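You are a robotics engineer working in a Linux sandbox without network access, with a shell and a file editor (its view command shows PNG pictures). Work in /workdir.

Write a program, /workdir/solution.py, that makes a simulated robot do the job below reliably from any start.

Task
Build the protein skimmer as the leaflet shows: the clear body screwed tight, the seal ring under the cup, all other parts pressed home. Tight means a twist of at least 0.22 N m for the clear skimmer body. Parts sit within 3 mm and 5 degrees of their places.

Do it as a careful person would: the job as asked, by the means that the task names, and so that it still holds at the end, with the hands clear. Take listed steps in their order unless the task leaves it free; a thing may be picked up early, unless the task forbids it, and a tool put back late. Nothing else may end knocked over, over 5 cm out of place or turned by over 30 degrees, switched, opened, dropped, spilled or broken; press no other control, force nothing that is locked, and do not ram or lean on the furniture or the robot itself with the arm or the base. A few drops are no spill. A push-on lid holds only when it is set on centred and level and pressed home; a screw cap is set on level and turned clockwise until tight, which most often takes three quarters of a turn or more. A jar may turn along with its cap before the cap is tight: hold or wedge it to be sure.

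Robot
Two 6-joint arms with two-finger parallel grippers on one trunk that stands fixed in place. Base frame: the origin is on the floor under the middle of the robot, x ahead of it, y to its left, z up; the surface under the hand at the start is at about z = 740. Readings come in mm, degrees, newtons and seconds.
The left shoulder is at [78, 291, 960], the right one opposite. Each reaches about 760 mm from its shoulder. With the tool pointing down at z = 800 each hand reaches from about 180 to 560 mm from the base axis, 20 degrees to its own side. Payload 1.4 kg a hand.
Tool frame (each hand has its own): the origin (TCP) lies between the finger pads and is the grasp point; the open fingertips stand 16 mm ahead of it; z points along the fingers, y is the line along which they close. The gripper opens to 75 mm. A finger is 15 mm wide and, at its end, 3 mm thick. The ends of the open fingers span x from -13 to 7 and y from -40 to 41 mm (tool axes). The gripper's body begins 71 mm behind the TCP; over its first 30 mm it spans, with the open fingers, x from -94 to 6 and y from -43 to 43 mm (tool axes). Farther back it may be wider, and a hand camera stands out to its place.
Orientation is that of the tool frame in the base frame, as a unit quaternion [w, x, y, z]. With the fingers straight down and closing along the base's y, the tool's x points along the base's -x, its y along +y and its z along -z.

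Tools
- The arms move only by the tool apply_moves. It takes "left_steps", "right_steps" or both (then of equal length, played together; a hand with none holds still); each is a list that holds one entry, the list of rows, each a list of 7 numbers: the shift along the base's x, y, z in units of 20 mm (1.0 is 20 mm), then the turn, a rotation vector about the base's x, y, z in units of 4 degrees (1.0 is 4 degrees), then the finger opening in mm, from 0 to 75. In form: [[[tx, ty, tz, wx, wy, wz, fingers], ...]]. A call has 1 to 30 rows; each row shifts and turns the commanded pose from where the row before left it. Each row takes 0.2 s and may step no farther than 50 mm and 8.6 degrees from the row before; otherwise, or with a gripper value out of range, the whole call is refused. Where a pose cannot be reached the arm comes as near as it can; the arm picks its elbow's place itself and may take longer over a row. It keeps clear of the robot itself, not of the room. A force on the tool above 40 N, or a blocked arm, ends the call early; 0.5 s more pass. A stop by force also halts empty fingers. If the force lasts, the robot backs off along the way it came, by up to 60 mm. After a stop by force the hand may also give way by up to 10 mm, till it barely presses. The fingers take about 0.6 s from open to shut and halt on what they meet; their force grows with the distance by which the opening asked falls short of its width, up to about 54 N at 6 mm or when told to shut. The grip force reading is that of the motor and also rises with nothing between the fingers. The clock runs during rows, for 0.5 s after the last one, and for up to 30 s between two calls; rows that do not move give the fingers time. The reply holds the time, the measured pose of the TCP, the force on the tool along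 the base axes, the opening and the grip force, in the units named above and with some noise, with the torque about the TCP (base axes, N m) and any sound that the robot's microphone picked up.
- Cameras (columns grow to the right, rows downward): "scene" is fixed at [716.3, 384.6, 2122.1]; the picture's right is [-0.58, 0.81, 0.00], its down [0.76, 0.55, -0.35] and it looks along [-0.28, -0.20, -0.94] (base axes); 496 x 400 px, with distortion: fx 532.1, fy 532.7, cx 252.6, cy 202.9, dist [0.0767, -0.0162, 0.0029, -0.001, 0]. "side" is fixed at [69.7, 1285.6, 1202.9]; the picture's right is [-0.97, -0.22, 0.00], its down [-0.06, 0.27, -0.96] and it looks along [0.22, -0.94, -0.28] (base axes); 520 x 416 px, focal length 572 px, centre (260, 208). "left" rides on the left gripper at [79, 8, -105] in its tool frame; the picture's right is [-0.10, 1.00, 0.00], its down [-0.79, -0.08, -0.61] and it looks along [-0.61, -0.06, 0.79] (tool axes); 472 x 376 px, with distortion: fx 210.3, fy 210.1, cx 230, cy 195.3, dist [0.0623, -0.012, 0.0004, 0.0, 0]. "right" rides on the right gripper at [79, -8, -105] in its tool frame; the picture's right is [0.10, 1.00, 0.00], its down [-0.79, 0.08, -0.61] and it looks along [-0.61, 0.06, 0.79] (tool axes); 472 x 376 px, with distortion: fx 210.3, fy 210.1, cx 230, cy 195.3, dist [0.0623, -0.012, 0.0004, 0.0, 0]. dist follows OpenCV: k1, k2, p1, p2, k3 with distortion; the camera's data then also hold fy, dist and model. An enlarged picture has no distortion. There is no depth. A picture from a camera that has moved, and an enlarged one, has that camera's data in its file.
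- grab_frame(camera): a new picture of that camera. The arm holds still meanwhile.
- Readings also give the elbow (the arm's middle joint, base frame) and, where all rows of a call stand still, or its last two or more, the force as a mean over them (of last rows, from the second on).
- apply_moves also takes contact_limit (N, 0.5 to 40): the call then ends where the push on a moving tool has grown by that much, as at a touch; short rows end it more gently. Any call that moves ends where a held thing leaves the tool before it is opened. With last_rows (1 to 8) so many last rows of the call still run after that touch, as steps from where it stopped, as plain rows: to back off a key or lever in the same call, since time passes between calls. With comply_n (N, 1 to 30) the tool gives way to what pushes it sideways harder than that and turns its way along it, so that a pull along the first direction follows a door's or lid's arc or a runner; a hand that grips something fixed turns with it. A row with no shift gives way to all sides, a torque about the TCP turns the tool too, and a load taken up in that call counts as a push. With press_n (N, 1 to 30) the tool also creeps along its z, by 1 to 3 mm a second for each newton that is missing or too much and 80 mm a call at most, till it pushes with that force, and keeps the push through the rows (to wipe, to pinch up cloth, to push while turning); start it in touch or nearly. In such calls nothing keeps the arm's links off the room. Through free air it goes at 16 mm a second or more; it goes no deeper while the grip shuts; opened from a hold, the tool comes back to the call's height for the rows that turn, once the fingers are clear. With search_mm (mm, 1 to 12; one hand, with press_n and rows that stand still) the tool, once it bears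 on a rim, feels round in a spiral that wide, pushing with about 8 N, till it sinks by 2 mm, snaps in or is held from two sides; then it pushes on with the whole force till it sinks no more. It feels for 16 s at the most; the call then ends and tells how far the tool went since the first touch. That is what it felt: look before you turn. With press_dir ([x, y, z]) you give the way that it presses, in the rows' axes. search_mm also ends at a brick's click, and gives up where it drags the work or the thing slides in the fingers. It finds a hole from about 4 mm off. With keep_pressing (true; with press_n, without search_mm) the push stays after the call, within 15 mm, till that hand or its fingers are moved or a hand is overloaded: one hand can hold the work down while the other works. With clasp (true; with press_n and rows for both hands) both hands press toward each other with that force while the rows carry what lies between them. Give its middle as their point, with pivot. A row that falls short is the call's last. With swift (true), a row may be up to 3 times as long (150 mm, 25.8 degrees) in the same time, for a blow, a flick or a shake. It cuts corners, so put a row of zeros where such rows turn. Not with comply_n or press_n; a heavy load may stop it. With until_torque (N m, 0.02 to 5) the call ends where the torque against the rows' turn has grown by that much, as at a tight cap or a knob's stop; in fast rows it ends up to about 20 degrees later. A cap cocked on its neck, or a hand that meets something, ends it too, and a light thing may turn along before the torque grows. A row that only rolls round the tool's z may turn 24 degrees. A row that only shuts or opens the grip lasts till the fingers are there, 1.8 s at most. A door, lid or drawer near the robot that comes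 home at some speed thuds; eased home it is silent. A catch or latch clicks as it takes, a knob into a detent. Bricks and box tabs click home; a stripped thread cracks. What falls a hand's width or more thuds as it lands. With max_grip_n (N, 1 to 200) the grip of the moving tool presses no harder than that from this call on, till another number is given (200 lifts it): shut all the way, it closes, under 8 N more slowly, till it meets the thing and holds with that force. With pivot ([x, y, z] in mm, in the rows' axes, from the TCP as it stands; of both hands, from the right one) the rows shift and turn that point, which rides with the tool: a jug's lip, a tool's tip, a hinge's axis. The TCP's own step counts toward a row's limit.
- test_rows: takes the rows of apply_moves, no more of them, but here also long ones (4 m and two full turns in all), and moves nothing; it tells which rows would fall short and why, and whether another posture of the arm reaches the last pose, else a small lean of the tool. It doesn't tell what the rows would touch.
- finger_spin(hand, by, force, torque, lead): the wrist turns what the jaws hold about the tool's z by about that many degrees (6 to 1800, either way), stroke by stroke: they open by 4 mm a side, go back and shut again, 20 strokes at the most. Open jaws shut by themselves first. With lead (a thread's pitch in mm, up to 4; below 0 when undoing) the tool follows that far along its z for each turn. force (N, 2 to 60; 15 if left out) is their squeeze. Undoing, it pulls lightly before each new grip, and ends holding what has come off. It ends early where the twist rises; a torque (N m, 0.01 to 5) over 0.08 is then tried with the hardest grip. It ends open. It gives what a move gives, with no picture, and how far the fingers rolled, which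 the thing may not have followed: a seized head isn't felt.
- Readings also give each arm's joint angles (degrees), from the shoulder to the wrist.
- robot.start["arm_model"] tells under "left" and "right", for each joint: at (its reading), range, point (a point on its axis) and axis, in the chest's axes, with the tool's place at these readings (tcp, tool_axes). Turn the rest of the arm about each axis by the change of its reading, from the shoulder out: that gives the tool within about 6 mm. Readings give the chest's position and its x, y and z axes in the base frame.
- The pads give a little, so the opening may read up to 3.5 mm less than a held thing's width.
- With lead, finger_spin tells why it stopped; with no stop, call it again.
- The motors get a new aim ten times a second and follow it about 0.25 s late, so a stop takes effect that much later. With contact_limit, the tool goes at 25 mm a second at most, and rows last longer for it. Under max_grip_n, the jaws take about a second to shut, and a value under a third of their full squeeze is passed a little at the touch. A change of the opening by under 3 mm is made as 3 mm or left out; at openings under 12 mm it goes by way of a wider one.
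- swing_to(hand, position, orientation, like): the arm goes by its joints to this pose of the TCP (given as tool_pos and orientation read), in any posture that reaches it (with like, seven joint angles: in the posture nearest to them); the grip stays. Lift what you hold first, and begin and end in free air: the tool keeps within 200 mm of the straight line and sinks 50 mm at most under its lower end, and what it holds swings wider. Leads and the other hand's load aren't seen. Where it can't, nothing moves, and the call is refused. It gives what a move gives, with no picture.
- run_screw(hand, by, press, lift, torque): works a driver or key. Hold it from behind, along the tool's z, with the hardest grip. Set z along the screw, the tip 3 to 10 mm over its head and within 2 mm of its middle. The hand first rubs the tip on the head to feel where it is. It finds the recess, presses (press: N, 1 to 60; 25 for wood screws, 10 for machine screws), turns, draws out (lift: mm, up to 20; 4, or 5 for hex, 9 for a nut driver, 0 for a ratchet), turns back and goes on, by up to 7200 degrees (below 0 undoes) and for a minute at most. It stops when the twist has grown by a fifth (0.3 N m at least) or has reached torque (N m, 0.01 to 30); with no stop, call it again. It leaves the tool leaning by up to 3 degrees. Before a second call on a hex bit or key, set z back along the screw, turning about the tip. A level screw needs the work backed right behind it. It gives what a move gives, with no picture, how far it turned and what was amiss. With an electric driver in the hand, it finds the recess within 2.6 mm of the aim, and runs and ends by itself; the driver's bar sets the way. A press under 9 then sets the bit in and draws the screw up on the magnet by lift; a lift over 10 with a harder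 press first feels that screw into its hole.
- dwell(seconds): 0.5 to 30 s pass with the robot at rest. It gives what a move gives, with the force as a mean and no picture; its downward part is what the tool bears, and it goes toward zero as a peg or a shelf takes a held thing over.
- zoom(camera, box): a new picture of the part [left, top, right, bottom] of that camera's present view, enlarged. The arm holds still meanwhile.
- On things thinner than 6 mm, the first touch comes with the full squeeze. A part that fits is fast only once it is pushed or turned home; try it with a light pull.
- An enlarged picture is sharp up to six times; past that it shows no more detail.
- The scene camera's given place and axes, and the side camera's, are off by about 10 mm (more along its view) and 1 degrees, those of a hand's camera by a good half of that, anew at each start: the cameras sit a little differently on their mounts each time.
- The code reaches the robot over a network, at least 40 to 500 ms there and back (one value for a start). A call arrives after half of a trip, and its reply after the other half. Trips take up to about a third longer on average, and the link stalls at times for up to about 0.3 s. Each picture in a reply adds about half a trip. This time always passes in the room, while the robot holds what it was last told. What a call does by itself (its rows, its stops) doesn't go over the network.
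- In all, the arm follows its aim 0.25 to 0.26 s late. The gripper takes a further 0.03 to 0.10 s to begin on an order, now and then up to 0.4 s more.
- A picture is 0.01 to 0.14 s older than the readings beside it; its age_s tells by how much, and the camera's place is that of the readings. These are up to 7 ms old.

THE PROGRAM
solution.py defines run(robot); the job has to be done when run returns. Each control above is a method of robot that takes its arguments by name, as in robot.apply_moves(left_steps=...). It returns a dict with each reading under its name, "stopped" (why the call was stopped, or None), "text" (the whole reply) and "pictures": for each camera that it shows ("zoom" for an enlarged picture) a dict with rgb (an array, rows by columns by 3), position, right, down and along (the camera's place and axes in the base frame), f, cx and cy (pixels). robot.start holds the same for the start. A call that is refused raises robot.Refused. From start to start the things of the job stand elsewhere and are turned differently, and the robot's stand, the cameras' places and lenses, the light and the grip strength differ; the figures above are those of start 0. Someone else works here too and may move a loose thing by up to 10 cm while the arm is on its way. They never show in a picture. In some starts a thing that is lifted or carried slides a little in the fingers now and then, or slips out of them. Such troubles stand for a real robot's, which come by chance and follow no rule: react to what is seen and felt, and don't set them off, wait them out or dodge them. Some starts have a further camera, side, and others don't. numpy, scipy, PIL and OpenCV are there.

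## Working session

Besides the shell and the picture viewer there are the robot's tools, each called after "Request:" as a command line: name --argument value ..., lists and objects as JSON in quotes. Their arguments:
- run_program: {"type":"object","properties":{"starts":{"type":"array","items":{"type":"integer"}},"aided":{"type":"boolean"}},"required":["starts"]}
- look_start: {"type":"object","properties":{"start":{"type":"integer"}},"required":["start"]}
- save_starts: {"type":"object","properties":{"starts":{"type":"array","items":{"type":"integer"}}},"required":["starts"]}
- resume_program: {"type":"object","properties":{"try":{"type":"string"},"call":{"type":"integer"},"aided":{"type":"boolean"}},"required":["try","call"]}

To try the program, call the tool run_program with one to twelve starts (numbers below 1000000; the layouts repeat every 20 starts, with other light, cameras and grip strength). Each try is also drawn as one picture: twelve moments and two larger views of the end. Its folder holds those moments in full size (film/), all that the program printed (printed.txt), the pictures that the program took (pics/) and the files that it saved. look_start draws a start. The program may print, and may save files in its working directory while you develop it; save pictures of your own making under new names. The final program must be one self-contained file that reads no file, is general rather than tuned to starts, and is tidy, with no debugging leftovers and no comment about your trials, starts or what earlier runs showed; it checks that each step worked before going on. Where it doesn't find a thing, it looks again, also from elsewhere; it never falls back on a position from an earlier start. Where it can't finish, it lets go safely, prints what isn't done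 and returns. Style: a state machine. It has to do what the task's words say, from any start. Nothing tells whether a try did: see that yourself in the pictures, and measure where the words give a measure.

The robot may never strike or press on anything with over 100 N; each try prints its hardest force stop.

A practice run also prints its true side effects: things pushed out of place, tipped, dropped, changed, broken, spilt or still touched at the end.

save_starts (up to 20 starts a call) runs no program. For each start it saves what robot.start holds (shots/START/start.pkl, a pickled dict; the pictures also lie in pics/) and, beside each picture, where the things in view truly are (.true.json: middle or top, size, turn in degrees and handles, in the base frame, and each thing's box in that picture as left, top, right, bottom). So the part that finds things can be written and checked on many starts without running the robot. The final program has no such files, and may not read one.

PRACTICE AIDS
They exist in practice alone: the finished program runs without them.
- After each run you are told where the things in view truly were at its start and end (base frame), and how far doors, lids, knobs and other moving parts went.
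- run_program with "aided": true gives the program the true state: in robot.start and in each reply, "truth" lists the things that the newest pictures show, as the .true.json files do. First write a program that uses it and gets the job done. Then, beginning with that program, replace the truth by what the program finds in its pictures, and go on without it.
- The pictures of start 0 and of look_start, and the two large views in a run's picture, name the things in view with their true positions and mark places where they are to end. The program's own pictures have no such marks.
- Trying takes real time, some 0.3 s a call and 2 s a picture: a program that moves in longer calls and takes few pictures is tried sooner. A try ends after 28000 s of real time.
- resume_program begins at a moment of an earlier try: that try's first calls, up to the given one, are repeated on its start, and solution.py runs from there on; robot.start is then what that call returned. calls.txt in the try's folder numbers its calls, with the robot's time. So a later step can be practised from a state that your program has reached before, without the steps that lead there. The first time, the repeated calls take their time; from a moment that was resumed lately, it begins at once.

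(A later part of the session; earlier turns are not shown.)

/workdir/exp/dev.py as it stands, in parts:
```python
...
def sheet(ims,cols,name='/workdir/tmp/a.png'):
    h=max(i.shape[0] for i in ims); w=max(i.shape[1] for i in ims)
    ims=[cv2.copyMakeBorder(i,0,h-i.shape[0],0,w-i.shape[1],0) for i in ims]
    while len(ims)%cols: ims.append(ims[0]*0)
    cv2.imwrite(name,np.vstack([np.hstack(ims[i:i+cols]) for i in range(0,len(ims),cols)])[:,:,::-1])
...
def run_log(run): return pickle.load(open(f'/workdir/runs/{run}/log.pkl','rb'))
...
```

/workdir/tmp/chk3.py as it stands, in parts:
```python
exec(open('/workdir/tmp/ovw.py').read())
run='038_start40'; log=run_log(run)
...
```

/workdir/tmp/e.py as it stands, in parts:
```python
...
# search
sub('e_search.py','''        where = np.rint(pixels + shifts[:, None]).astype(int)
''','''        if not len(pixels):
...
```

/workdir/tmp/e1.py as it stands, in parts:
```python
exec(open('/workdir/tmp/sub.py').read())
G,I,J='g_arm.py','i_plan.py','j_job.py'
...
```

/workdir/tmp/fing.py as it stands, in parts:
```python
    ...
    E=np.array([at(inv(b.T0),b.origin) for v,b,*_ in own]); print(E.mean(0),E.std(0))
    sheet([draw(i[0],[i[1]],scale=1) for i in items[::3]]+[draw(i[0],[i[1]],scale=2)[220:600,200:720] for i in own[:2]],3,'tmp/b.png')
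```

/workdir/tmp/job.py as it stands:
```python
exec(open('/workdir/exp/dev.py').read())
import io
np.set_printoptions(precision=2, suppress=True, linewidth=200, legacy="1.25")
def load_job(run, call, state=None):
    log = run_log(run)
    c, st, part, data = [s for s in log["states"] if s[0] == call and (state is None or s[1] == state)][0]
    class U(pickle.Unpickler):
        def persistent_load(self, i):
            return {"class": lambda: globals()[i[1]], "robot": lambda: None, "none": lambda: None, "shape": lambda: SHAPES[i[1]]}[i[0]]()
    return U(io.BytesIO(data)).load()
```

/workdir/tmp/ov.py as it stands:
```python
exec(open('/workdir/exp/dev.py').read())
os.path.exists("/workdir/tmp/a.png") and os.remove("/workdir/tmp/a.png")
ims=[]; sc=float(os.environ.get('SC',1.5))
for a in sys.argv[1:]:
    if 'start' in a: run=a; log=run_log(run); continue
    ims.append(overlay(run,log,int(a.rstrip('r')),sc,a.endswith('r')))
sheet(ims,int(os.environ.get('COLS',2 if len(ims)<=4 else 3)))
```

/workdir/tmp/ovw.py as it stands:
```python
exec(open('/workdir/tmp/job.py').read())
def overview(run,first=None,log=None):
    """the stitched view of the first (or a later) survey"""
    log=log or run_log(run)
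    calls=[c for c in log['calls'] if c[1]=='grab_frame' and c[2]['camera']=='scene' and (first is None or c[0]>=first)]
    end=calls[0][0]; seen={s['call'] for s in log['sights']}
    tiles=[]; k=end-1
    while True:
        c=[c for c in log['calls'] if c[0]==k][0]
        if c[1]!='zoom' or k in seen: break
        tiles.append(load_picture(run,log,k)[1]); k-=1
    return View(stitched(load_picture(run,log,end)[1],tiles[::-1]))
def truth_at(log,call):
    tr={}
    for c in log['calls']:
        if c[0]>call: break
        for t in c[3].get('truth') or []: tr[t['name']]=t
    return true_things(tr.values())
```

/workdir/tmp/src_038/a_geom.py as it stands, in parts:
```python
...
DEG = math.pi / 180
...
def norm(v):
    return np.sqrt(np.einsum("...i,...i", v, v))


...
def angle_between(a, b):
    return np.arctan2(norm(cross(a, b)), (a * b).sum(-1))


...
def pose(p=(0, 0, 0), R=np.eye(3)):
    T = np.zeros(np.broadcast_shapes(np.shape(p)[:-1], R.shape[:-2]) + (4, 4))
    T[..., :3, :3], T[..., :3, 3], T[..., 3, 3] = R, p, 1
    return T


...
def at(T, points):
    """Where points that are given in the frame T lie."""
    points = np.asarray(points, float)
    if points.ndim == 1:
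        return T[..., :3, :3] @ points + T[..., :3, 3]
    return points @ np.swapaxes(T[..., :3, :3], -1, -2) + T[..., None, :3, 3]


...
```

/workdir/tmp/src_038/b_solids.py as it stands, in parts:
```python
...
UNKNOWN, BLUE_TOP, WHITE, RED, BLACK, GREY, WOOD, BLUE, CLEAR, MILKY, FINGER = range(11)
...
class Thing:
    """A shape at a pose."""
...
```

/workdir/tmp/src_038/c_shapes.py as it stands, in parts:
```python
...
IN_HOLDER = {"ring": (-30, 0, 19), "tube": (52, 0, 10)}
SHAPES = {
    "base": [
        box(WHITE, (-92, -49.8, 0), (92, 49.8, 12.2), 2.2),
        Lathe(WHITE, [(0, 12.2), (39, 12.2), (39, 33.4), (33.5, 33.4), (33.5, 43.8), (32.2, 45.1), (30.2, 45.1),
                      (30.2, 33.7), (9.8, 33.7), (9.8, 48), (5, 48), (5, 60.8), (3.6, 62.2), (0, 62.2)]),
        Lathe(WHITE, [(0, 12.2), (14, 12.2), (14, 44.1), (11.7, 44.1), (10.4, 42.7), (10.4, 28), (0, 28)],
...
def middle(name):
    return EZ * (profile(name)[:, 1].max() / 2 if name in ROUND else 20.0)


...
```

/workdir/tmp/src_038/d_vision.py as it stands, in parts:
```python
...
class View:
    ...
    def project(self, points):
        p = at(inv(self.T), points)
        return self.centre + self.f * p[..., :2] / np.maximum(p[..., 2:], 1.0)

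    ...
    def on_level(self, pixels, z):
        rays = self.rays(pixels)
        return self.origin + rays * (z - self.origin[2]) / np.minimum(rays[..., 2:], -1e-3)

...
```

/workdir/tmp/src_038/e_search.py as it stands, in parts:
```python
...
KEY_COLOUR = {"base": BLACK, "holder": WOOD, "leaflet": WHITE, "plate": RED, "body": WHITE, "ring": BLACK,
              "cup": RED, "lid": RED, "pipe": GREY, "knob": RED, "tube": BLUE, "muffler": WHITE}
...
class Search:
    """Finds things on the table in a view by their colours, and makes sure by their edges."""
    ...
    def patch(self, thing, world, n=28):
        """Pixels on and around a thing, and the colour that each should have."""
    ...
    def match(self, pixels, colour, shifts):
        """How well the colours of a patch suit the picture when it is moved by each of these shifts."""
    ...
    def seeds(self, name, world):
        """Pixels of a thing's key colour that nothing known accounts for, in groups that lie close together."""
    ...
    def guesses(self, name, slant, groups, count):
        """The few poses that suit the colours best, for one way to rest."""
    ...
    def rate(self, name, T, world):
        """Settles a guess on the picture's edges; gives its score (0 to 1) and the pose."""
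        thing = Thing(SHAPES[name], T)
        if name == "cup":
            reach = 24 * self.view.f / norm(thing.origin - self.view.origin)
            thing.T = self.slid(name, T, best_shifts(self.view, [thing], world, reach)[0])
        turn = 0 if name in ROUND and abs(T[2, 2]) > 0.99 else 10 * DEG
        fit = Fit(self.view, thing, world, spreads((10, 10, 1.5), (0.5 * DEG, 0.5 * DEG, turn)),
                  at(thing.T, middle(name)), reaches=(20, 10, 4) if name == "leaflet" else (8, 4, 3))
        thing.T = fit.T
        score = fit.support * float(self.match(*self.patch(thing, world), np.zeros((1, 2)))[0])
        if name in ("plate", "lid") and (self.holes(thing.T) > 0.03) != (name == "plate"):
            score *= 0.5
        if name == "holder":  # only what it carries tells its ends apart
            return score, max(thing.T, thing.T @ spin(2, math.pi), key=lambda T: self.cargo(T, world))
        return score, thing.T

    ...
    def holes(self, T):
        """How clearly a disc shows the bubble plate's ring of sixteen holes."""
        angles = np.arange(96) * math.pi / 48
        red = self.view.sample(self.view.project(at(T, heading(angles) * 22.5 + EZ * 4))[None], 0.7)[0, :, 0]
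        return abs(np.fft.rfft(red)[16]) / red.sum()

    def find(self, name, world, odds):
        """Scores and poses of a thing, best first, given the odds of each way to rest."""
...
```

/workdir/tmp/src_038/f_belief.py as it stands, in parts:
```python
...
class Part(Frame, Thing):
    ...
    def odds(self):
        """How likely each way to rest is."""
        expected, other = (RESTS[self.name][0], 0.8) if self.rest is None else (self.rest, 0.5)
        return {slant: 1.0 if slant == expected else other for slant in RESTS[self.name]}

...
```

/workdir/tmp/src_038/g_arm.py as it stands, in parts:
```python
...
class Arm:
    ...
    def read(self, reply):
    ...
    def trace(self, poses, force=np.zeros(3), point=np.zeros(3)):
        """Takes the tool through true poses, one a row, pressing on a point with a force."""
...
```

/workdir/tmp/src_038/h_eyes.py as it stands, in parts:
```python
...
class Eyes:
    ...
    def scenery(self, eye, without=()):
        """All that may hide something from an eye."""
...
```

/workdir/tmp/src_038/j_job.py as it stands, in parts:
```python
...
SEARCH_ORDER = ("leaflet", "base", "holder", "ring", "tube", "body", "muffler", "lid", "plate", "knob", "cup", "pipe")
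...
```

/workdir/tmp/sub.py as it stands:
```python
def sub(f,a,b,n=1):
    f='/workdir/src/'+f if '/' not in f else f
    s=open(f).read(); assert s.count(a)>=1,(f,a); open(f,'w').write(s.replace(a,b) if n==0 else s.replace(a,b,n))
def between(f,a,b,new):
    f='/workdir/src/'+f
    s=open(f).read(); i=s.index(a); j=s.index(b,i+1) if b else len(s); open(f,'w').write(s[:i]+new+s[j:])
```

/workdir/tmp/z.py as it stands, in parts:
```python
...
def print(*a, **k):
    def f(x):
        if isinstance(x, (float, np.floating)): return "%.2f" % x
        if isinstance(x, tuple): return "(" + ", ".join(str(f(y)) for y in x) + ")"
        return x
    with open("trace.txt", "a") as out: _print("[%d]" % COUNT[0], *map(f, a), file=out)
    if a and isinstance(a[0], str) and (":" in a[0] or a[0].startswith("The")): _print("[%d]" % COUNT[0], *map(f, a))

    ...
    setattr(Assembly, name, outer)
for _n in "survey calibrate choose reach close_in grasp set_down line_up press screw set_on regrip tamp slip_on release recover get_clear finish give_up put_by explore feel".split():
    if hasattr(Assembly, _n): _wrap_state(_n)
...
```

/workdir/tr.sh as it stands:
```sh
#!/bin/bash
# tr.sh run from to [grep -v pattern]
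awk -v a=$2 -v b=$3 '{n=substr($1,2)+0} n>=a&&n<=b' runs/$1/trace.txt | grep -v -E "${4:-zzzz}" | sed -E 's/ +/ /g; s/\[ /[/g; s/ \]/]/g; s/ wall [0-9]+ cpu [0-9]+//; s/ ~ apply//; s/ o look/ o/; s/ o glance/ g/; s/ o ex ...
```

View /workdir/tmp/a.png

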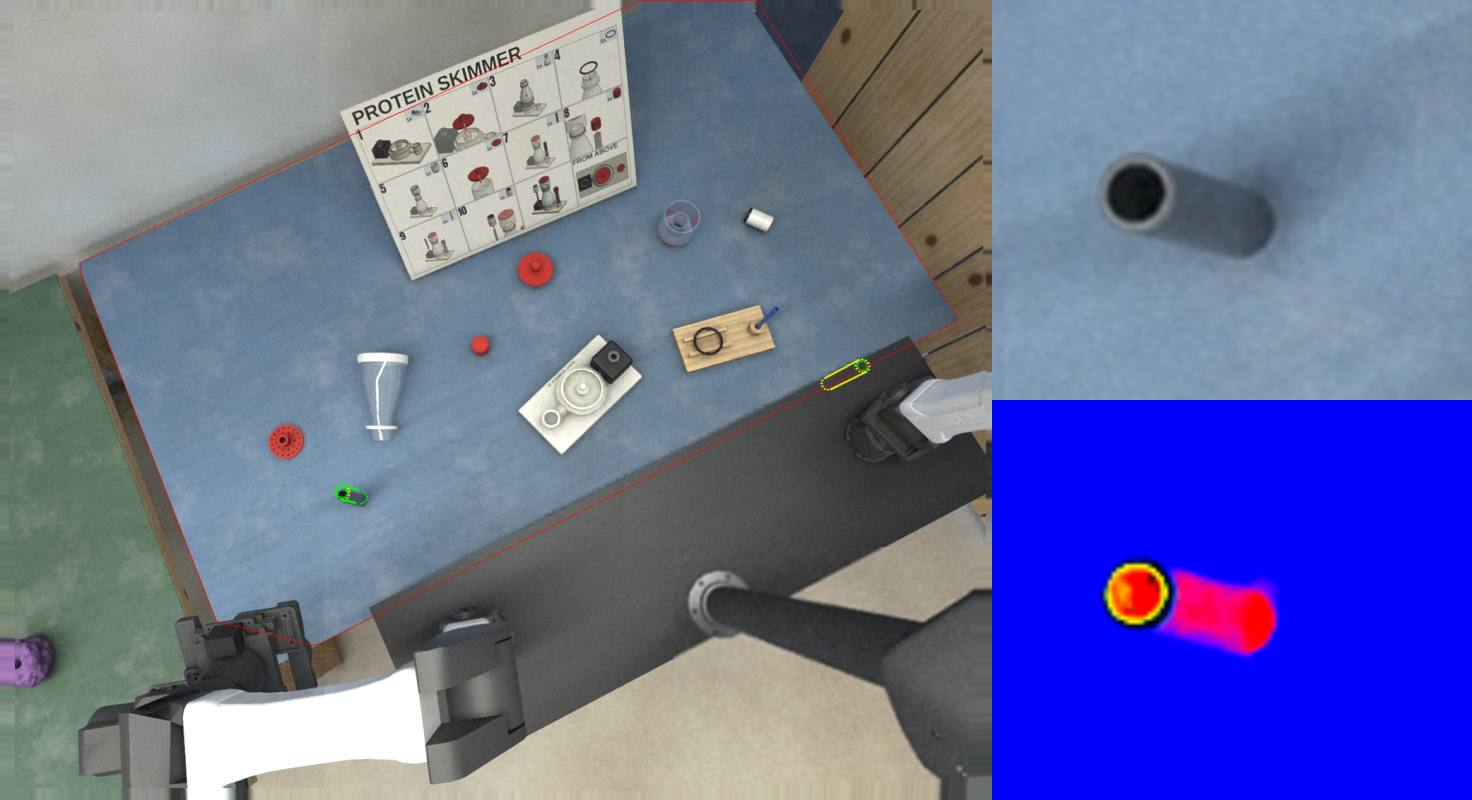

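```bash
cd /workdir && export OMP_NUM_THREADS=1 && cat > tmp/e3.py <<'P'
exec(open('/workdir/tmp/sub.py').read())
E='e_search.py'
sub(E,'''        score = fit.support * float(self.match(*self.patch(thing, world), np.zeros((1, 2)))[0])
''','''        pixels, colour = self.patch(thing, world)
        in_sight = len(pixels) / max(1, len(self.patch(thing, [])[0]))
        score = fit.support * in_sight * float(self.match(pixels, colour, np.zeros((1, 2)))[0])
''')
P
python3 tmp/e3.py; cat > tmp/marg.py <<'P'
# margins of the first search: true score / best false score
exec(open('/workdir/tmp/ovw.py').read())
class R: pass
for run in sys.argv[1:]:
    log=run_log(run); v=overview(run,None,log); S=Search(v); tr=truth_at(log,20); out=[]
    job=load_job(run,[s[0] for s in log['states'] if s[1]=='calibrate'][0],'calibrate')
    for p in job.parts.values(): p.found=False
    W=job.eyes.scenery(v.origin); off=None
    for n in SEARCH_ORDER:
        if n in IN_HOLDER: W.append(Thing(SHAPES[n],H@pose(IN_HOLDER[n]))); continue
        r=S.find(n,W,job.parts[n].odds())
        if n in tr:
            t=tr[n].T; tm=at(t,middle(n))
            ok=[norm(at(T,middle(n))-tm-(0 if off is None else off))<(70 if off is None else 30) and angle_between(T[:3,2],t[:3,2])<40*DEG for s,T in r]
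        else: ok=[k==0 for k in range(len(r))]
        good=[x for x,o in zip(r,ok) if o]; bad=[x for x,o in zip(r,ok) if not o]
        T=good[0][1] if good else tr[n].T if n in tr else None
        if n=='base': off=at(T,middle(n))-tm
        if n=='holder': H=T
        if T is not None: W.append(Thing(SHAPES[n],T))
        if n in tr or not good: out.append('%s %.2f%s'%(n[:4],good[0][0] if good else 0,'/%.2f%s'%(bad[0][0],'' if norm(at(bad[0][1],middle(n))-tm)>70 else 'f') if bad else ''))
    print(run[-7:],' '.join(out),flush=True)
P
(timeout 560 python3 tmp/marg.py 038_start{36,40,41,42,43,44} > tmp/p0.txt 2>&1 &  timeout 560 python3 tmp/marg.py 038_start{45,46,47,48,49,50} > tmp/p1.txt 2>&1; wait); cat tmp/p0.txt tmp/p1.txt
cat > tmp/unseen.py <<'P'
import re,glob
for f in sorted(glob.glob('runs/03[678]_start*/trace.txt')):
    seen=set()
    for l in open(f):
        if '== explore' in l: break
        if 'o glance' in l: seen|=set(re.findall(r' ([a-z]+) [01]\.\d\d/',l))
    print(f[9:16],*sorted(set('base plate body ring cup lid pipe knob tube muffler'.split())-seen),end=' | ')
P
python3 tmp/unseen.py
```

```text
start36 base 0.71 hold 0.91 body 0.80/0.39 muff 0.80/0.11f lid 0.90/0.46f plat 0.81/0.44f knob 0.60/0.33f cup 0.58/0.14f pipe 0.48
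start40 base 0.86 hold 0.87 body 0.81 muff 0.68/0.19 lid 0.83/0.42f plat 0.82/0.44f knob 0.64/0.32f cup 0.68/0.12f pipe 0.57/0.23
start41 base 0.65 hold 0.90 body 0.68 muff 0.86/0.29 lid 0.90/0.44f plat 0.91/0.46f knob 0.76/0.36f cup 0.59/0.16f pipe 0.87/0.30
start42 leaf 0.00 base 0.66 hold 0.61 body 0.60 muff 0.63 lid 0.82/0.95 plat 0.77/0.40f knob 0.61/0.32f cup 0.55/0.13f pipe 0.90/0.19f
start43 base 0.83 hold 0.88 body 0.78/0.29 muff 0.80/0.34f lid 0.87/0.45f plat 0.70/0.40f knob 0.56/0.33f cup 0.68/0.15f pipe 0.84/0.23
start44 base 0.94 body 0.92 muff 0.78/0.16 lid 0.90/0.47f plat 0.77/0.39f knob 0.57/0.27f cup 0.64 pipe 0.79
start45 base 0.86 hold 0.91 body 0.76 muff 0.85 lid 0.92/0.45f plat 0.92/0.45f knob 0.56/0.36f cup 0.63 pipe 0.47
start46 base 0.76 body 0.81 muff 0.78/0.13f lid 0.97/0.46f plat 0.85/0.47f knob 0.63/0.36f cup 0.58/0.14f pipe 0.89/0.16
start47 base 0.72 hold 0.73 body 0.79 muff 0.78 lid 0.88/0.46f plat 0.82/0.43f knob 0.67/0.36f cup 0.64/0.14f pipe 0.83
start48 base 0.59 hold 0.88 body 0.63 muff 0.75/0.29 lid 0.91/0.45f plat 0.83/0.45f knob 0.78/0.38f cup 0.56/0.13f pipe 0.65/0.13f
start49 base 0.74 hold 0.94 body 0.83 muff 0.75/0.22f lid 0.94/0.53 plat 0.81/0.23f knob 0.69/0.34f cup 0.52/0.15f pipe 0.88/0.17f
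start50 base 0.63 hold 0.75 body 0.67 muff 0.82 lid 0.91/0.53 plat 0.88/0.44f knob 0.69/0.36f cup 0.48/0.13f pipe 0.62/0.18
start20 | start21 | start22 | start23 | start24 | start25 pipe | start26 | start27 lid plate ring tube | start28 ring tube | start29 | start30 | start31 | start23 | start26 | start27 | start28 | start32 | start33 | start34 | start35 | start36 | start37 cup | start38 | start39 pipe | start36 | start40 pipe | start41 | start42 | start43 | start44 | start45 cup pipe | start46 | start47 | start48 | start49 | start50 cup | 
```

```bash
cd /workdir && export OMP_NUM_THREADS=1 && ./tr.sh 038_start42 5 30 | grep " x " | tr '\n' ' '; echo; ./tr.sh 038_start45 5 112 ' ~ ' | cut -c1-210; cat > tmp/chk4.py <<'P'
exec(open('/workdir/tmp/ovw.py').read())
run='038_start42'; log=run_log(run); v=overview(run,None,log); S=Search(v); tr=truth_at(log,20)
job=load_job(run,[s[0] for s in log['states'] if s[1]=='calibrate'][0],'calibrate')
print(job.parts['lid'].middle,job.parts['plate'].middle, v.origin)
for n in ('lid','plate','knob','cup','pipe'): job.parts[n].found=False
W=job.eyes.scenery(v.origin)
for n in ('lid','plate'):
  print(n,tr[n].T[:3,3])
  for s,T in S.find(n,W,job.parts[n].odds())[:4]: print('  %.2f'%s,at(T,middle(n)),'%.2f %.3f'%(T[2,2],S.holes(T)))
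P
python3 tmp/chk4.py
```

```text
[14] x scene base 0.85/5/742/24.3 [15] x scene holder 0.91/0/303/2.5 [16] x scene ring 0.77/0/255/3.4 [17] x scene tube 0.89/0/93/0.7 [18] x scene body 0.87/0/425/0.7 [19] x scene muffler 0.89/0/111/1.2 [20] x scene lid 1/0/126/3.0 [21] x scene plate 0.94/0/140/2.2 [22] x scene knob 0.92/0/94/2.5 [23] x scene cup 0.90/0/218/2.1 [24] x scene pipe 0.93/0/137/2.2 
[14] x scene leaflet 0.99/0/217/3.4
[15] x scene base 0.86/1/721/3.8
[16] x scene holder 0.92/1/345/4.8
[17] x scene ring 0.74/1/292/3.7
[18] x scene tube 0.93/0/104/1.2
[19] x scene body 0.79/0/470/1.0
[20] x scene muffler 0.89/0/164/0.9
[21] x scene lid 1/0/157/0.3
[22] x scene plate 0.99/0/178/2.4
[23] x scene knob 0.81/0/126/2.2
[24] x scene cup!missing 0.18/0/389/0.4
[25] x scene cup!missing 0.20/0/384/0.9
[26] x scene pipe!missing 0.52/0/183/0.4
[27] x scene 
[27] truth [441, 159, 773] 0 -76 [740, 806] base [441, 159, 773] -76 0
[27] == calibrate base left 
[28] o left fingers 0.93/1/186/3.1
[29] o left fingers 0.94/0/191/0.0
[31] g left *base 0.84/0/451/13.8; base 0.89/0/244/3.0; body 0.75/0/118/1.8; holder 0.74/0/70/0.4; tube 0.81/0/33/0.4; lid 1/0/39/0.1; plate 1/0/47/0.4; ring 0.40/0/40/0.3; muffler 0.79/0/52/0.3; knob
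[33] g left base 0.82/0/182/2.2; holder 0.74/0/75/0.3; tube 0.73/0/34/0.3; lid 1/0/40/0.2; plate 0.98/0/46/0.5; ring 0.50/0/38/0.3; muffler 0.82/0/60/0.1; knob 0.93/0/34/0.1
[35] g left base 0.91/0/268/1.5; body 0.65/0/55/0.6; 
[37] g left base 0.87/0/283/2.4; holder 0.84/0/73/1.0; tube 0.95/0/34/0.4; lid 1/0/43/0.5; plate 0.66/0/44/0.3; ring 0.41/0/42/0.2; muffler 0.85/0/52/0.2; knob 0.95/0/34/0.4
[39] o right fingers 0.97/3/186/9.7
[40] o right fingers 0.95/0/194/0.1
[42] g right *base 0.84/2/347/32.3; holder 0.84/0/78/1.3; base 0.77/0/160/0.5; tube 0.87/0/34/0.7; plate 0.97/0/48/0.3; lid 1/0/39/0.3; ring 0.46/0/48/0.2; muffler 0.93/0/48/0.3; knob 0.93/0/34/0.4
[44] g right holder 0.86/1/56/4.7; base 0.79/0/202/1.0; tube 0.61/0/38/0.4; body 0.76/0/49/0.7; lid 0.97/0/40/0.2; plate 0.99/0/47/0.4; ring 0.62/0/73/0.4; muffler 0.87/0/48/0.4; knob 0.95/0/34/0.2
[46] g right holder 0.89/0/87/2.2; tube 0.95/0/35/1.0; ring 0.65/0/67/0.1; muffler 0.73/0/40/0.8; 
[48] g right holder 0.87/0/88/3.1; base 0.79/0/199/1.6; tube 0.95/0/35/0.4; plate 0.88/0/34/0.2; lid 0.97/0/43/0.3; ring 0.52/0/67/0.2; muffler 0.91/0/47/0.2; knob 0.95/0/34/0.4
[49] truth [441, 159, 773] 0 -76 [740, 806] base [441, 159, 773] -76 0
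[49] == explore base left 
[50] g side *base 0.73/0/372/22.0; base 0.76/0/166/3.0; body 0.74/0/35/1.0; holder 0.84/0/52/0.5; lid 0.97/0/45/0.6; muffler 0.61/0/47/0.4; knob 0.78/0/18/0.3
[59] x side cup!missing 0.27/0/187/0.8
[60] x side cup!missing 0.27/0/185/0.9
[61] x side pipe 0.80/0/51/0.2
[63] g left base 0.89/1/254/2.4; body 0.77/0/122/0.8; holder 0.72/0/73/0.4; tube 0.77/0/33/0.2; lid 0.97/0/40/0.2; plate 0.97/0/50/0.2; ring 0.38/0/40/0.2; muffler 0.79/0/54/0.3; knob 0.96/0/34/0.1
[65] x left cup!missing 0.19/8/434/5.8
[66] x left cup!missing 0.14/0/337/1.0
[67] x left cup!missing 0.26/0/384/1.1
[69] g left base 0.84/0/182/0.6; holder 0.74/0/75/1.1; pipe!hidden 0.02/0/21/0.0; tube 0.75/0/33/0.1; lid 1/0/40/0.1; plate 0.97/0/46/0.5; ring 0.49/0/38/0.2; muffler 0.82/0/60/0.1; knob 0.93/0/34/0.1
[71] x left cup 0.70/7/209/5.2
[72] truth [441, 159, 773] 0 -76 [740, 806] base [441, 159, 773] -76 0
[72] == choose base left 
[72] == reach base left 
[74] g left base 0.88/0/326/1.4; body 0.37/0/40/0.2; pipe!hidden 0/0/22/0.0; 
[75] o left base 0.87/0/673/0.3
[77] o left base 0.86/0/658/0.7
[79] o left base 0.79/0/614/0.3
[80] == close_in base left 
[83] o left base 0.68/0/567/0.4
[83] truth [441, 159, 773] 0 -76 [740, 806] base [441, 159, 773] -76 0
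[83] == grasp base left 
[86] o left fingers 0.85/1/107/0.6; base 0.84/0/437/0.2
[86] truth [442, 159, 806] 0 -76 [773, 840] base [442, 159, 806] -76 0
[86] == set_down base left 
[88] o left fingers 0.76/0/107/0.4; base 0.86/0/438/0.1
[89] g left base 0.83/0/419/0.1; holder 0.84/0/72/3.0; pipe!missing 0/0/40/0.0; plate 0.94/0/21/0.2; ring 0.84/0/67/0.4; muffler 0.80/0/26/0.2; 
[90] o scene pipe!missing 0/0/171/0.1
[91] o scene pipe!missing 0/0/171/0.0
[91] set_down: the pipe is not where it was
[91] truth [285, 143, 802] 1 135 [767, 837] base [285, 143, 802] 135 1
[91] == recover base left 
[91] truth [285, 143, 802] 1 135 [767, 837] base [285, 143, 802] 135 1
[91] == get_clear base left 
[92] truth [283, 144, 841] 2 135 [805, 877] base [283, 144, 841] 135 2
[92] == survey base left 
[94] x scene leaflet 0.99/1/217/4.1
[95] x scene holder 0.92/0/331/2.5
[96] x scene ring 0.73/0/307/2.7
[97] x scene tube 0.91/0/104/0.9
[98] x scene body 0.79/0/470/0.0
[99] x scene muffler 0.88/0/164/0.9
[100] x scene lid 1/0/157/0.1
[101] x scene plate 0.99/0/177/2.6
[102] x scene knob 0.82/0/126/2.1
[103] x scene cup 0.94/1/243/2.3
[104] x scene pipe!missing 0/0/171/1.3
[ 218.05 -293.59  753.  ] [340.62 229.12 750.  ] [  91.8 -132.8 1769.5]
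lid [ 225. -289.  740.]
  0.95 [337.67 250.36 752.8 ] 1.00 0.008
  0.82 [ 212.22 -281.57  753.18] 1.00 0.000
  0.46 [ 210.78 -280.21  753.15] -1.00 0.001
  0.37 [334.98 247.75 754.29] -0.81 0.012
plate [342. 233. 740.]
  0.77 [338.51 251.61 750.16] 1.00 0.066
  0.40 [337.7  249.47 753.49] -0.77 0.074
  0.40 [336.56 250.18 753.49] -0.77 0.073
  0.40 [337.16 249.84 753.49] -0.77 0.077
```

```bash
cd /workdir && export OMP_NUM_THREADS=1 && cat > tmp/chk5.py <<'P'
exec(open('/workdir/tmp/ovw.py').read())
run='038_start45'; log=run_log(run); v=overview(run,None,log); S=Search(v); tr=truth_at(log,20)
job=load_job(run,27,'calibrate'); v.T=job.eyes.cameras['scene'].T; print(v.origin)
W=job.eyes.scenery(v.origin); ims=[]
for n in ('cup','pipe'):
  print(n,tr[n].T[:3,3]); g=S.seeds(n,W); print([(len(x),v.on_level(x.mean(0),760)[:2].round()) for x in g][:8])
  for T in S.guesses(n,0,g,6): r=S.rate(n,T,W); print('  guess',T[:3,3],'%.2f'%r[0],r[1][:3,3])
  for s,T in S.find(n,W,job.parts[n].odds())[:4]: print('  %.2f'%s,at(T,middle(n)),'%.2f'%(T[2,2]))
  u=v.project(at(tr[n].T,middle(n))).astype(int); sl=np.s_[u[1]-60:u[1]+60,u[0]-60:u[0]+60]
  ims+=[cv2.resize(np.clip(v.rgb*(150/v.table.max()),0,255).astype(np.uint8)[sl],None,fx=3,fy=3,interpolation=cv2.INTER_CUBIC),cv2.resize((S.maps[[KEY_COLOUR[n],BLACK,BLUE_TOP]].transpose(1,2,0)*255).astype(np.uint8)[sl],None,fx=3,fy=3)]
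sheet(ims,4,'tmp/b.png')
P
python3 tmp/chk5.py; SC=1 COLS=3 python3 tmp/ov.py 038_start45 24 26 61; python3 -c "
import cv2,numpy as np
a=cv2.imread('/workdir/tmp/a.png');b=cv2.imread('/workdir/tmp/b.png');w=max(a.shape[1],b.shape[1])
cv2.imwrite('/workdir/tmp/a.png',np.vstack([cv2.copyMakeBorder(i,0,0,0,w-i.shape[1],0) for i in (a,b)]))"; cat src/d_vision.py
```

```text
[ 126.21  252.7  1762.99]
cup [ 320. -423.  740.]
[(46, array([357.,  -3.])), (30, array([290.,  23.])), (20, array([261., -60.])), (25, array([236., -37.])), (61, array([ 325., -444.])), (71, array([ 310., -401.]))]
  guess [264.9  25.4 740. ] 0.05 [259.09  13.95 739.98]
  guess [224.34 -60.81 740.  ] 0.09 [190.44 -58.69 740.  ]
  guess [231.7  -12.48 740.  ] 0.07 [231.7    2.35 740.01]
  guess [337.63 -30.06 740.  ] 0.03 [353.03 -11.   740.03]
  guess [ 308.94 -384.67  740.  ] 0.11 [ 307.39 -388.38  739.95]
  guess [ 330.09 -467.92  740.  ] 0.13 [ 325.97 -453.7   740.06]
pipe [391. 314. 740.]
[(19, array([429., 681.])), (9, array([406., 682.])), (6, array([579., 233.])), (8, array([578., 265.])), (3, array([582., 100.])), (12, array([580., 195.])), (106, array([399., 316.])), (10, array([378., 317.]))]
  guess [386.13 314.99 740.  ] 0.49 [387.93 315.   739.94]
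  guess [423.13 670.03 740.  ] 0.03 [423.63 669.36 740.  ]
  guess [392.43 667.21 740.  ] 0.07 [388.51 669.8  740.  ]
  guess [394.17 246.75 740.  ] 0.05 [392.11 240.97 739.99]
  guess [ 310.17 -137.19  740.  ] 0.01 [ 310.66 -140.16  740.03]
  0.49 [387.98 314.95 797.44] 1.00
  0.16 [437.03 689.4  750.  ] -0.00
# ------------------------------------------------------------------ pictures and edge fitting

# Colours as multiples of the table's red, green and blue.
COLOURS = np.array([(1, 1, 1), (1, 1, 1), (2.35, 1.7, 1.25), (2.1, 0.36, 0.26), (0.45, 0.33, 0.25),
                    (0.85, 0.68, 0.56), (2.2, 1.3, 0.65), (0.35, 0.62, 1.05), (1.2, 1.12, 1.03),
                    (1.28, 1.17, 1.1), (0.5, 0.37, 0.28)])
FAINT = (UNKNOWN, BLUE_TOP, CLEAR, MILKY)
DARK = 0.1  # what is darker drowns in grain
COLOUR_SPREAD = 0.15 + 0.02 * np.eye(3)  # of a step in colour: shade upsets its lightness far more than its hue
LIGHTNESS = unit(vec(1, 0.6, 0.3))


def shaded(colour, up):
    """The look of faces whose normals point upward by so much."""
    depth = np.where(np.isin(colour, FAINT), 0.1, 0.32)
    return COLOURS[colour] * (1 - depth * (1 - np.maximum(up, -0.4)))[:, None]


def table_colour(rgb):
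    """The usual colour of the bluish pixels."""
    pixels = cv2.blur(rgb, (5, 5))[::4, ::4].reshape(-1, 3).astype(float) + 1
    blueness = pixels[:, 2] / pixels[:, 0]
    usable = (pixels[:, 2] > 35) & (pixels[:, 2] < 1.7 * pixels[:, 1])
    chosen = usable & (blueness > 0.85 * np.percentile(blueness[usable], 90)) if usable.any() else ~usable
    return np.median(pixels[chosen], 0)


class View:
    """A picture as from a pinhole camera at pose T, in multiples of the table's colour."""

    def __init__(self, picture, table=None):
        rgb = np.ascontiguousarray(picture["rgb"])
        self.f, self.centre = picture["f"], vec(picture["cx"], picture["cy"])
        if picture.get("dist") is not None:
            K = np.array([[self.f, 0, self.centre[0]], [0, self.f, self.centre[1]], [0, 0, 1]])
            lens = K.copy()
            lens[1, 1] = picture.get("fy", self.f)
            maps = cv2.initUndistortRectifyMap(lens, np.asarray(picture["dist"], float), None, K,
                                               rgb.shape[1::-1], cv2.CV_32FC1)
            rgb = cv2.remap(rgb, *maps, cv2.INTER_LINEAR, borderMode=cv2.BORDER_REPLICATE)
        u, _, v = np.linalg.svd(np.column_stack([picture["right"], picture["down"], picture["along"]]))
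        self.T = pose(picture["position"], u @ v)
        self.rgb = rgb
        self.size = vec(*rgb.shape[1::-1])
        self.table = table_colour(rgb) if table is None else table
        self.image = (rgb / self.table).astype(np.float32)
        self.blurred = {}

    @property
    def origin(self):
        return self.T[:3, 3]

    def project(self, points):
        p = at(inv(self.T), points)
        return self.centre + self.f * p[..., :2] / np.maximum(p[..., 2:], 1.0)

    def rays(self, pixels):
        p = (np.asarray(pixels, float) - self.centre) / self.f
        return unit(np.concatenate([p, np.ones_like(p[..., :1])], -1)) @ self.T[:3, :3].T

    def on_level(self, pixels, z):
        rays = self.rays(pixels)
        return self.origin + rays * (z - self.origin[2]) / np.minimum(rays[..., 2:], -1e-3)

    def shows(self, pixels, margin=2):
        return ((pixels >= margin) & (pixels <= self.size - 1 - margin)).all(-1)

    def sample(self, pixels, blur):
        if blur not in self.blurred:
            self.blurred[blur] = cv2.GaussianBlur(self.image, (0, 0), blur)
        return cv2.remap(self.blurred[blur], pixels.astype(np.float32), None, cv2.INTER_LINEAR,
                         borderMode=cv2.BORDER_REPLICATE)


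class Outline:
    """The edges of one thing that a view should show, and the change of colour across each."""

    def __init__(self, view, thing, world, spacing=5.0, side=1.5):
        self.view, self.thing = view, thing
        eye = view.origin
        spacing *= norm(thing.origin - eye) / view.f
        parts = [(at(T, p), t @ T[:3, :3].T, np.full(len(p), solid.colour))
                 for solid in thing.shape if solid.fitted for T in [thing.T @ solid.place]
                 for p, t in solid.edges(at(inv(T), eye), spacing)]
        points, tangents, colours = (np.concatenate(c) for c in zip(*parts))
        pixels = view.project(points)
        along = view.project(points + tangents * 0.1) - pixels
        distance = np.linalg.norm(points - eye, axis=1)
        keep = view.shows(pixels) & (np.linalg.norm(along, axis=1) * distance > 0.025 * view.f)
        keep[keep] = cast(world, eye, view.rays(pixels[keep]))[0] > distance[keep] - 0.6
        points, pixels, colours = points[keep], pixels[keep], colours[keep]
        normals = unit(along[keep])[:, ::-1] * vec(-1, 1)
        (_, c0, up0), (_, c1, up1) = (cast(world, eye, view.rays(pixels + s * normals)) for s in (-side, side))
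        a, b = shaded(c0, up0), shaded(c1, up1)
        change = (b - a) / ((a + b) / 2 + DARK)
        unknown = (c0 == UNKNOWN) | (c1 == UNKNOWN) | (c0 == CLEAR) | (c1 == CLEAR)
        faint = np.isin(c0, FAINT) & np.isin(c1, FAINT)
        probe = np.where(faint[:, None], np.sign(change[:, :1]) * LIGHTNESS, change @ np.linalg.inv(COLOUR_SPREAD))
        contrast = (probe * change).sum(1) / np.maximum(norm(change), 1.0)
        clear = colours == CLEAR
        keep = ((c0 == colours) | (c1 == colours)) & (faint | ~clear) & (norm(change) > 0.12)
        keep &= ((c0 != FINGER) & (c1 != FINGER)) | (colours == FINGER)
        self.local, self.normals = at(inv(thing.T), points[keep]), normals[keep]
        self.probe = probe[keep] / contrast[keep, None]
        pale = ((c0 == WHITE) | (c1 == WHITE)) & (c0 != BLUE_TOP) & (c1 != BLUE_TOP)
        self.leniency = np.select([unknown | (c0 == c1), pale], [0.8, 0.4], 0.0)[keep]
        self.trust = np.select([clear, c0 == c1, unknown], [0.3, 0.4, 0.7], 1.0)[keep]

    def __len__(self):
        return len(self.local)

    def points(self):
        return at(self.thing.T, self.local)

    def pixels(self):
        return self.view.project(self.points())

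    def steps(self, pixels, blur, evenly=False):
        """How much of the expected step in colour shows at these pixels (one row for each edge point), and
        how much of any step. Steps count against the colour on the spot, or `evenly` against a row's mean."""
        across = self.normals[:, None] * blur
        a, b = self.view.sample(pixels - across, blur), self.view.sample(pixels + across, blur)
        level = (a + b) / 2 + DARK
        step = (b - a) / (0.55 * (level.mean(1, keepdims=True) if evenly else level))
        return (step * self.probe[:, None]).sum(2), norm(step) / 0.45

    def scores(self, shifts, blur):
        """How well the outline suits the picture when moved by each of these shifts (0 to 1)."""
        if len(self) < 8:
            return np.zeros(len(shifts))
        expected, any_step = self.steps(self.pixels()[:, None] + shifts, blur)
        steps = np.maximum(expected / 0.8, np.minimum(any_step, 1) * (self.leniency[:, None] ** 2))
        return self.trust @ np.minimum(steps, 1) / self.trust.sum()

    def search(self, reach):
        """Finds up to three edges in the picture across from each edge point."""
        pixels = self.pixels()
        offsets = np.arange(-reach - 1, reach + 1.5)
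        line = pixels[:, None] + offsets[:, None] * self.normals[:, None]
        along = self.normals[:, None, ::-1] * vec(1.5, -1.5)
        expected, any_step = np.mean([self.steps(line + k * along, 0.9, True) for k in (-1, 0, 1)], 0)
        steps = np.maximum(expected, any_step * self.leniency[:, None])
        before, middle, after = steps[:, :-2], steps[:, 1:-1], steps[:, 2:]
        strength = np.maximum(np.minimum(expected, 1), np.minimum(any_step, 1) * self.leniency[:, None])[:, 1:-1]
        peaks = np.where((middle > before) & (middle >= after) & (strength > 0.15), strength, 0)
        where = offsets[1:-1] + 0.5 * (before - after) / np.minimum(before - 2 * middle + after, -1e-6)
        best = np.argsort(-peaks * np.exp(-0.5 * (offsets[1:-1] / reach) ** 2), 1)[:, :3]
        self.strength = np.take_along_axis(peaks, best, 1)
        self.found = np.take_along_axis(where, best, 1) + (pixels * self.normals).sum(1)[:, None]

    def misfit(self, slack):
        """Each point's distance from its likeliest edge, and the weight that this deserves."""
        misses = self.found - (self.pixels() * self.normals).sum(1)[:, None]
        weights = self.strength / (1 + (misses / slack) ** 2) ** 2
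        best = weights.argmax(1)[:, None]
        return np.take_along_axis(misses, best, 1)[:, 0], np.take_along_axis(weights, best, 1)[:, 0] * self.trust

    def slopes(self, pivot):
        """Change of each point's place along its normal, in pixels, for a twist of the thing about a pivot."""
        points = self.points()
        p = at(inv(self.view.T), points)
        depth = np.c_[self.normals, -(self.normals * p[:, :2]).sum(1) / p[:, 2]]
        shift = (depth * self.view.f / p[:, 2:]) @ self.view.T[:3, :3].T
        return np.c_[shift, cross(points - pivot, shift)]

    def support(self):
        """The share of the outline that has an edge right on it."""
        if len(self) < 8:
            return 0.0
        misses = self.found - (self.pixels() * self.normals).sum(1)[:, None]
        slack = max(1.3, 0.4 * self.view.f / norm(self.points().mean(0) - self.view.origin))
        met = (np.minimum(self.strength / 0.45, 1) * (np.abs(misses) < slack)).max(1)
        return float(np.average(met, weights=self.trust ** 2))


def spreads(shift, turn, axes=np.eye(3)):
    """The six twists, as columns, that stand for one standard deviation along and about some axes."""
    return np.kron(np.eye(2), axes) * np.r_[np.broadcast_to(shift, 3), np.broadcast_to(turn, 3)]


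class Fit:
    """Moves a thing till its outline lies on a picture's edges; `basis` holds the twists that come cheap."""

    def __init__(self, view, thing, others, basis, pivot, start=np.zeros(6), reaches=(8, 4, 3)):
        ghost = Thing(thing.shape, twisted(thing.T, basis @ start, pivot))
        used, H = start.copy(), np.eye(6)
        for reach in reaches:
            outline = Outline(view, ghost, [ghost] + others)
            if len(outline) < 8:
                break
            outline.search(reach)
            for slack in np.geomspace(reach * 0.7, max(0.9, reach * 0.2), 5):
                misses, weights = outline.misfit(slack)
                J = outline.slopes(pivot + basis[:3] @ used) @ basis
                weights = weights / (1.5 * max(1.0, slack / 2)) ** 2
                H = np.eye(6) + J.T @ (J * weights[:, None])
                used += np.linalg.solve(H, J.T @ (misses * weights) - used)
                ghost.T = twisted(thing.T, basis @ used, pivot)
        self.T, self.twist, self.surprise = ghost.T, basis @ used, float(used @ used)
        self.covariance = basis @ np.linalg.solve(H, basis.T)
        self.support, self.count = outline.support(), len(outline)


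def best_shifts(view, things, others, reach, count=1):
    """The shifts in pixels, up to `reach`, that lay the things' outlines best on the picture."""
    stride = max(1, math.ceil(reach / 14))
    blur = max(0.9, 0.7 * stride)
    grid = np.arange(-math.ceil(reach / stride), math.ceil(reach / stride) + 1) * float(stride)
    shifts = np.stack(np.meshgrid(grid, grid), -1).reshape(-1, 2)
    outlines = [Outline(view, thing, things + others, spacing=8, side=max(1.5, blur)) for thing in things]
    scores = sum(o.scores(shifts, blur) * len(o) for o in outlines)
    scores = (scores * (1 - 0.15 * (shifts ** 2).sum(1) / reach ** 2)).reshape(len(grid), -1).astype(np.float32)
    peaks = np.where(scores >= cv2.dilate(scores, np.ones((5, 5))), scores, -1).ravel()
    order = np.argsort(-peaks)[:count]
    return shifts[order[peaks[order] >= min(0.6 * peaks.max(), peaks.max())]]


def attempts(view, thing, others, outline, basis, pivot):
    """Fits of a thing from several starts: slid across the picture, and also turned if its turn is in much doubt."""
    slide = (view.project(pivot + 0.01 * basis[:3].T) - view.project(pivot)).T / 0.01
    unslide = np.linalg.pinv(slide)
    far = min(3.5 * np.linalg.norm(slide, 2), 150.0)
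    warps = outline.slopes(pivot) @ basis @ (np.eye(6) - unslide @ slide)
    warp = np.percentile(norm(warps), 75)
    reach = int(np.clip(2 * warp + far / 12 + 1, 3, 20))
    for start in np.outer((0, -1, 1, -2, 2) if warp > 8 else 0, np.linalg.svd(warps, full_matrices=False)[2][0]):
        ghost = Thing(thing.shape, twisted(thing.T, basis @ start, pivot))
        for shift in best_shifts(view, [ghost], others, far, 3) if far > 2.5 else np.zeros((1, 2)):
            yield Fit(view, thing, others, basis, pivot, start + unslide @ shift, (reach, max(3, reach // 2), 3))
```

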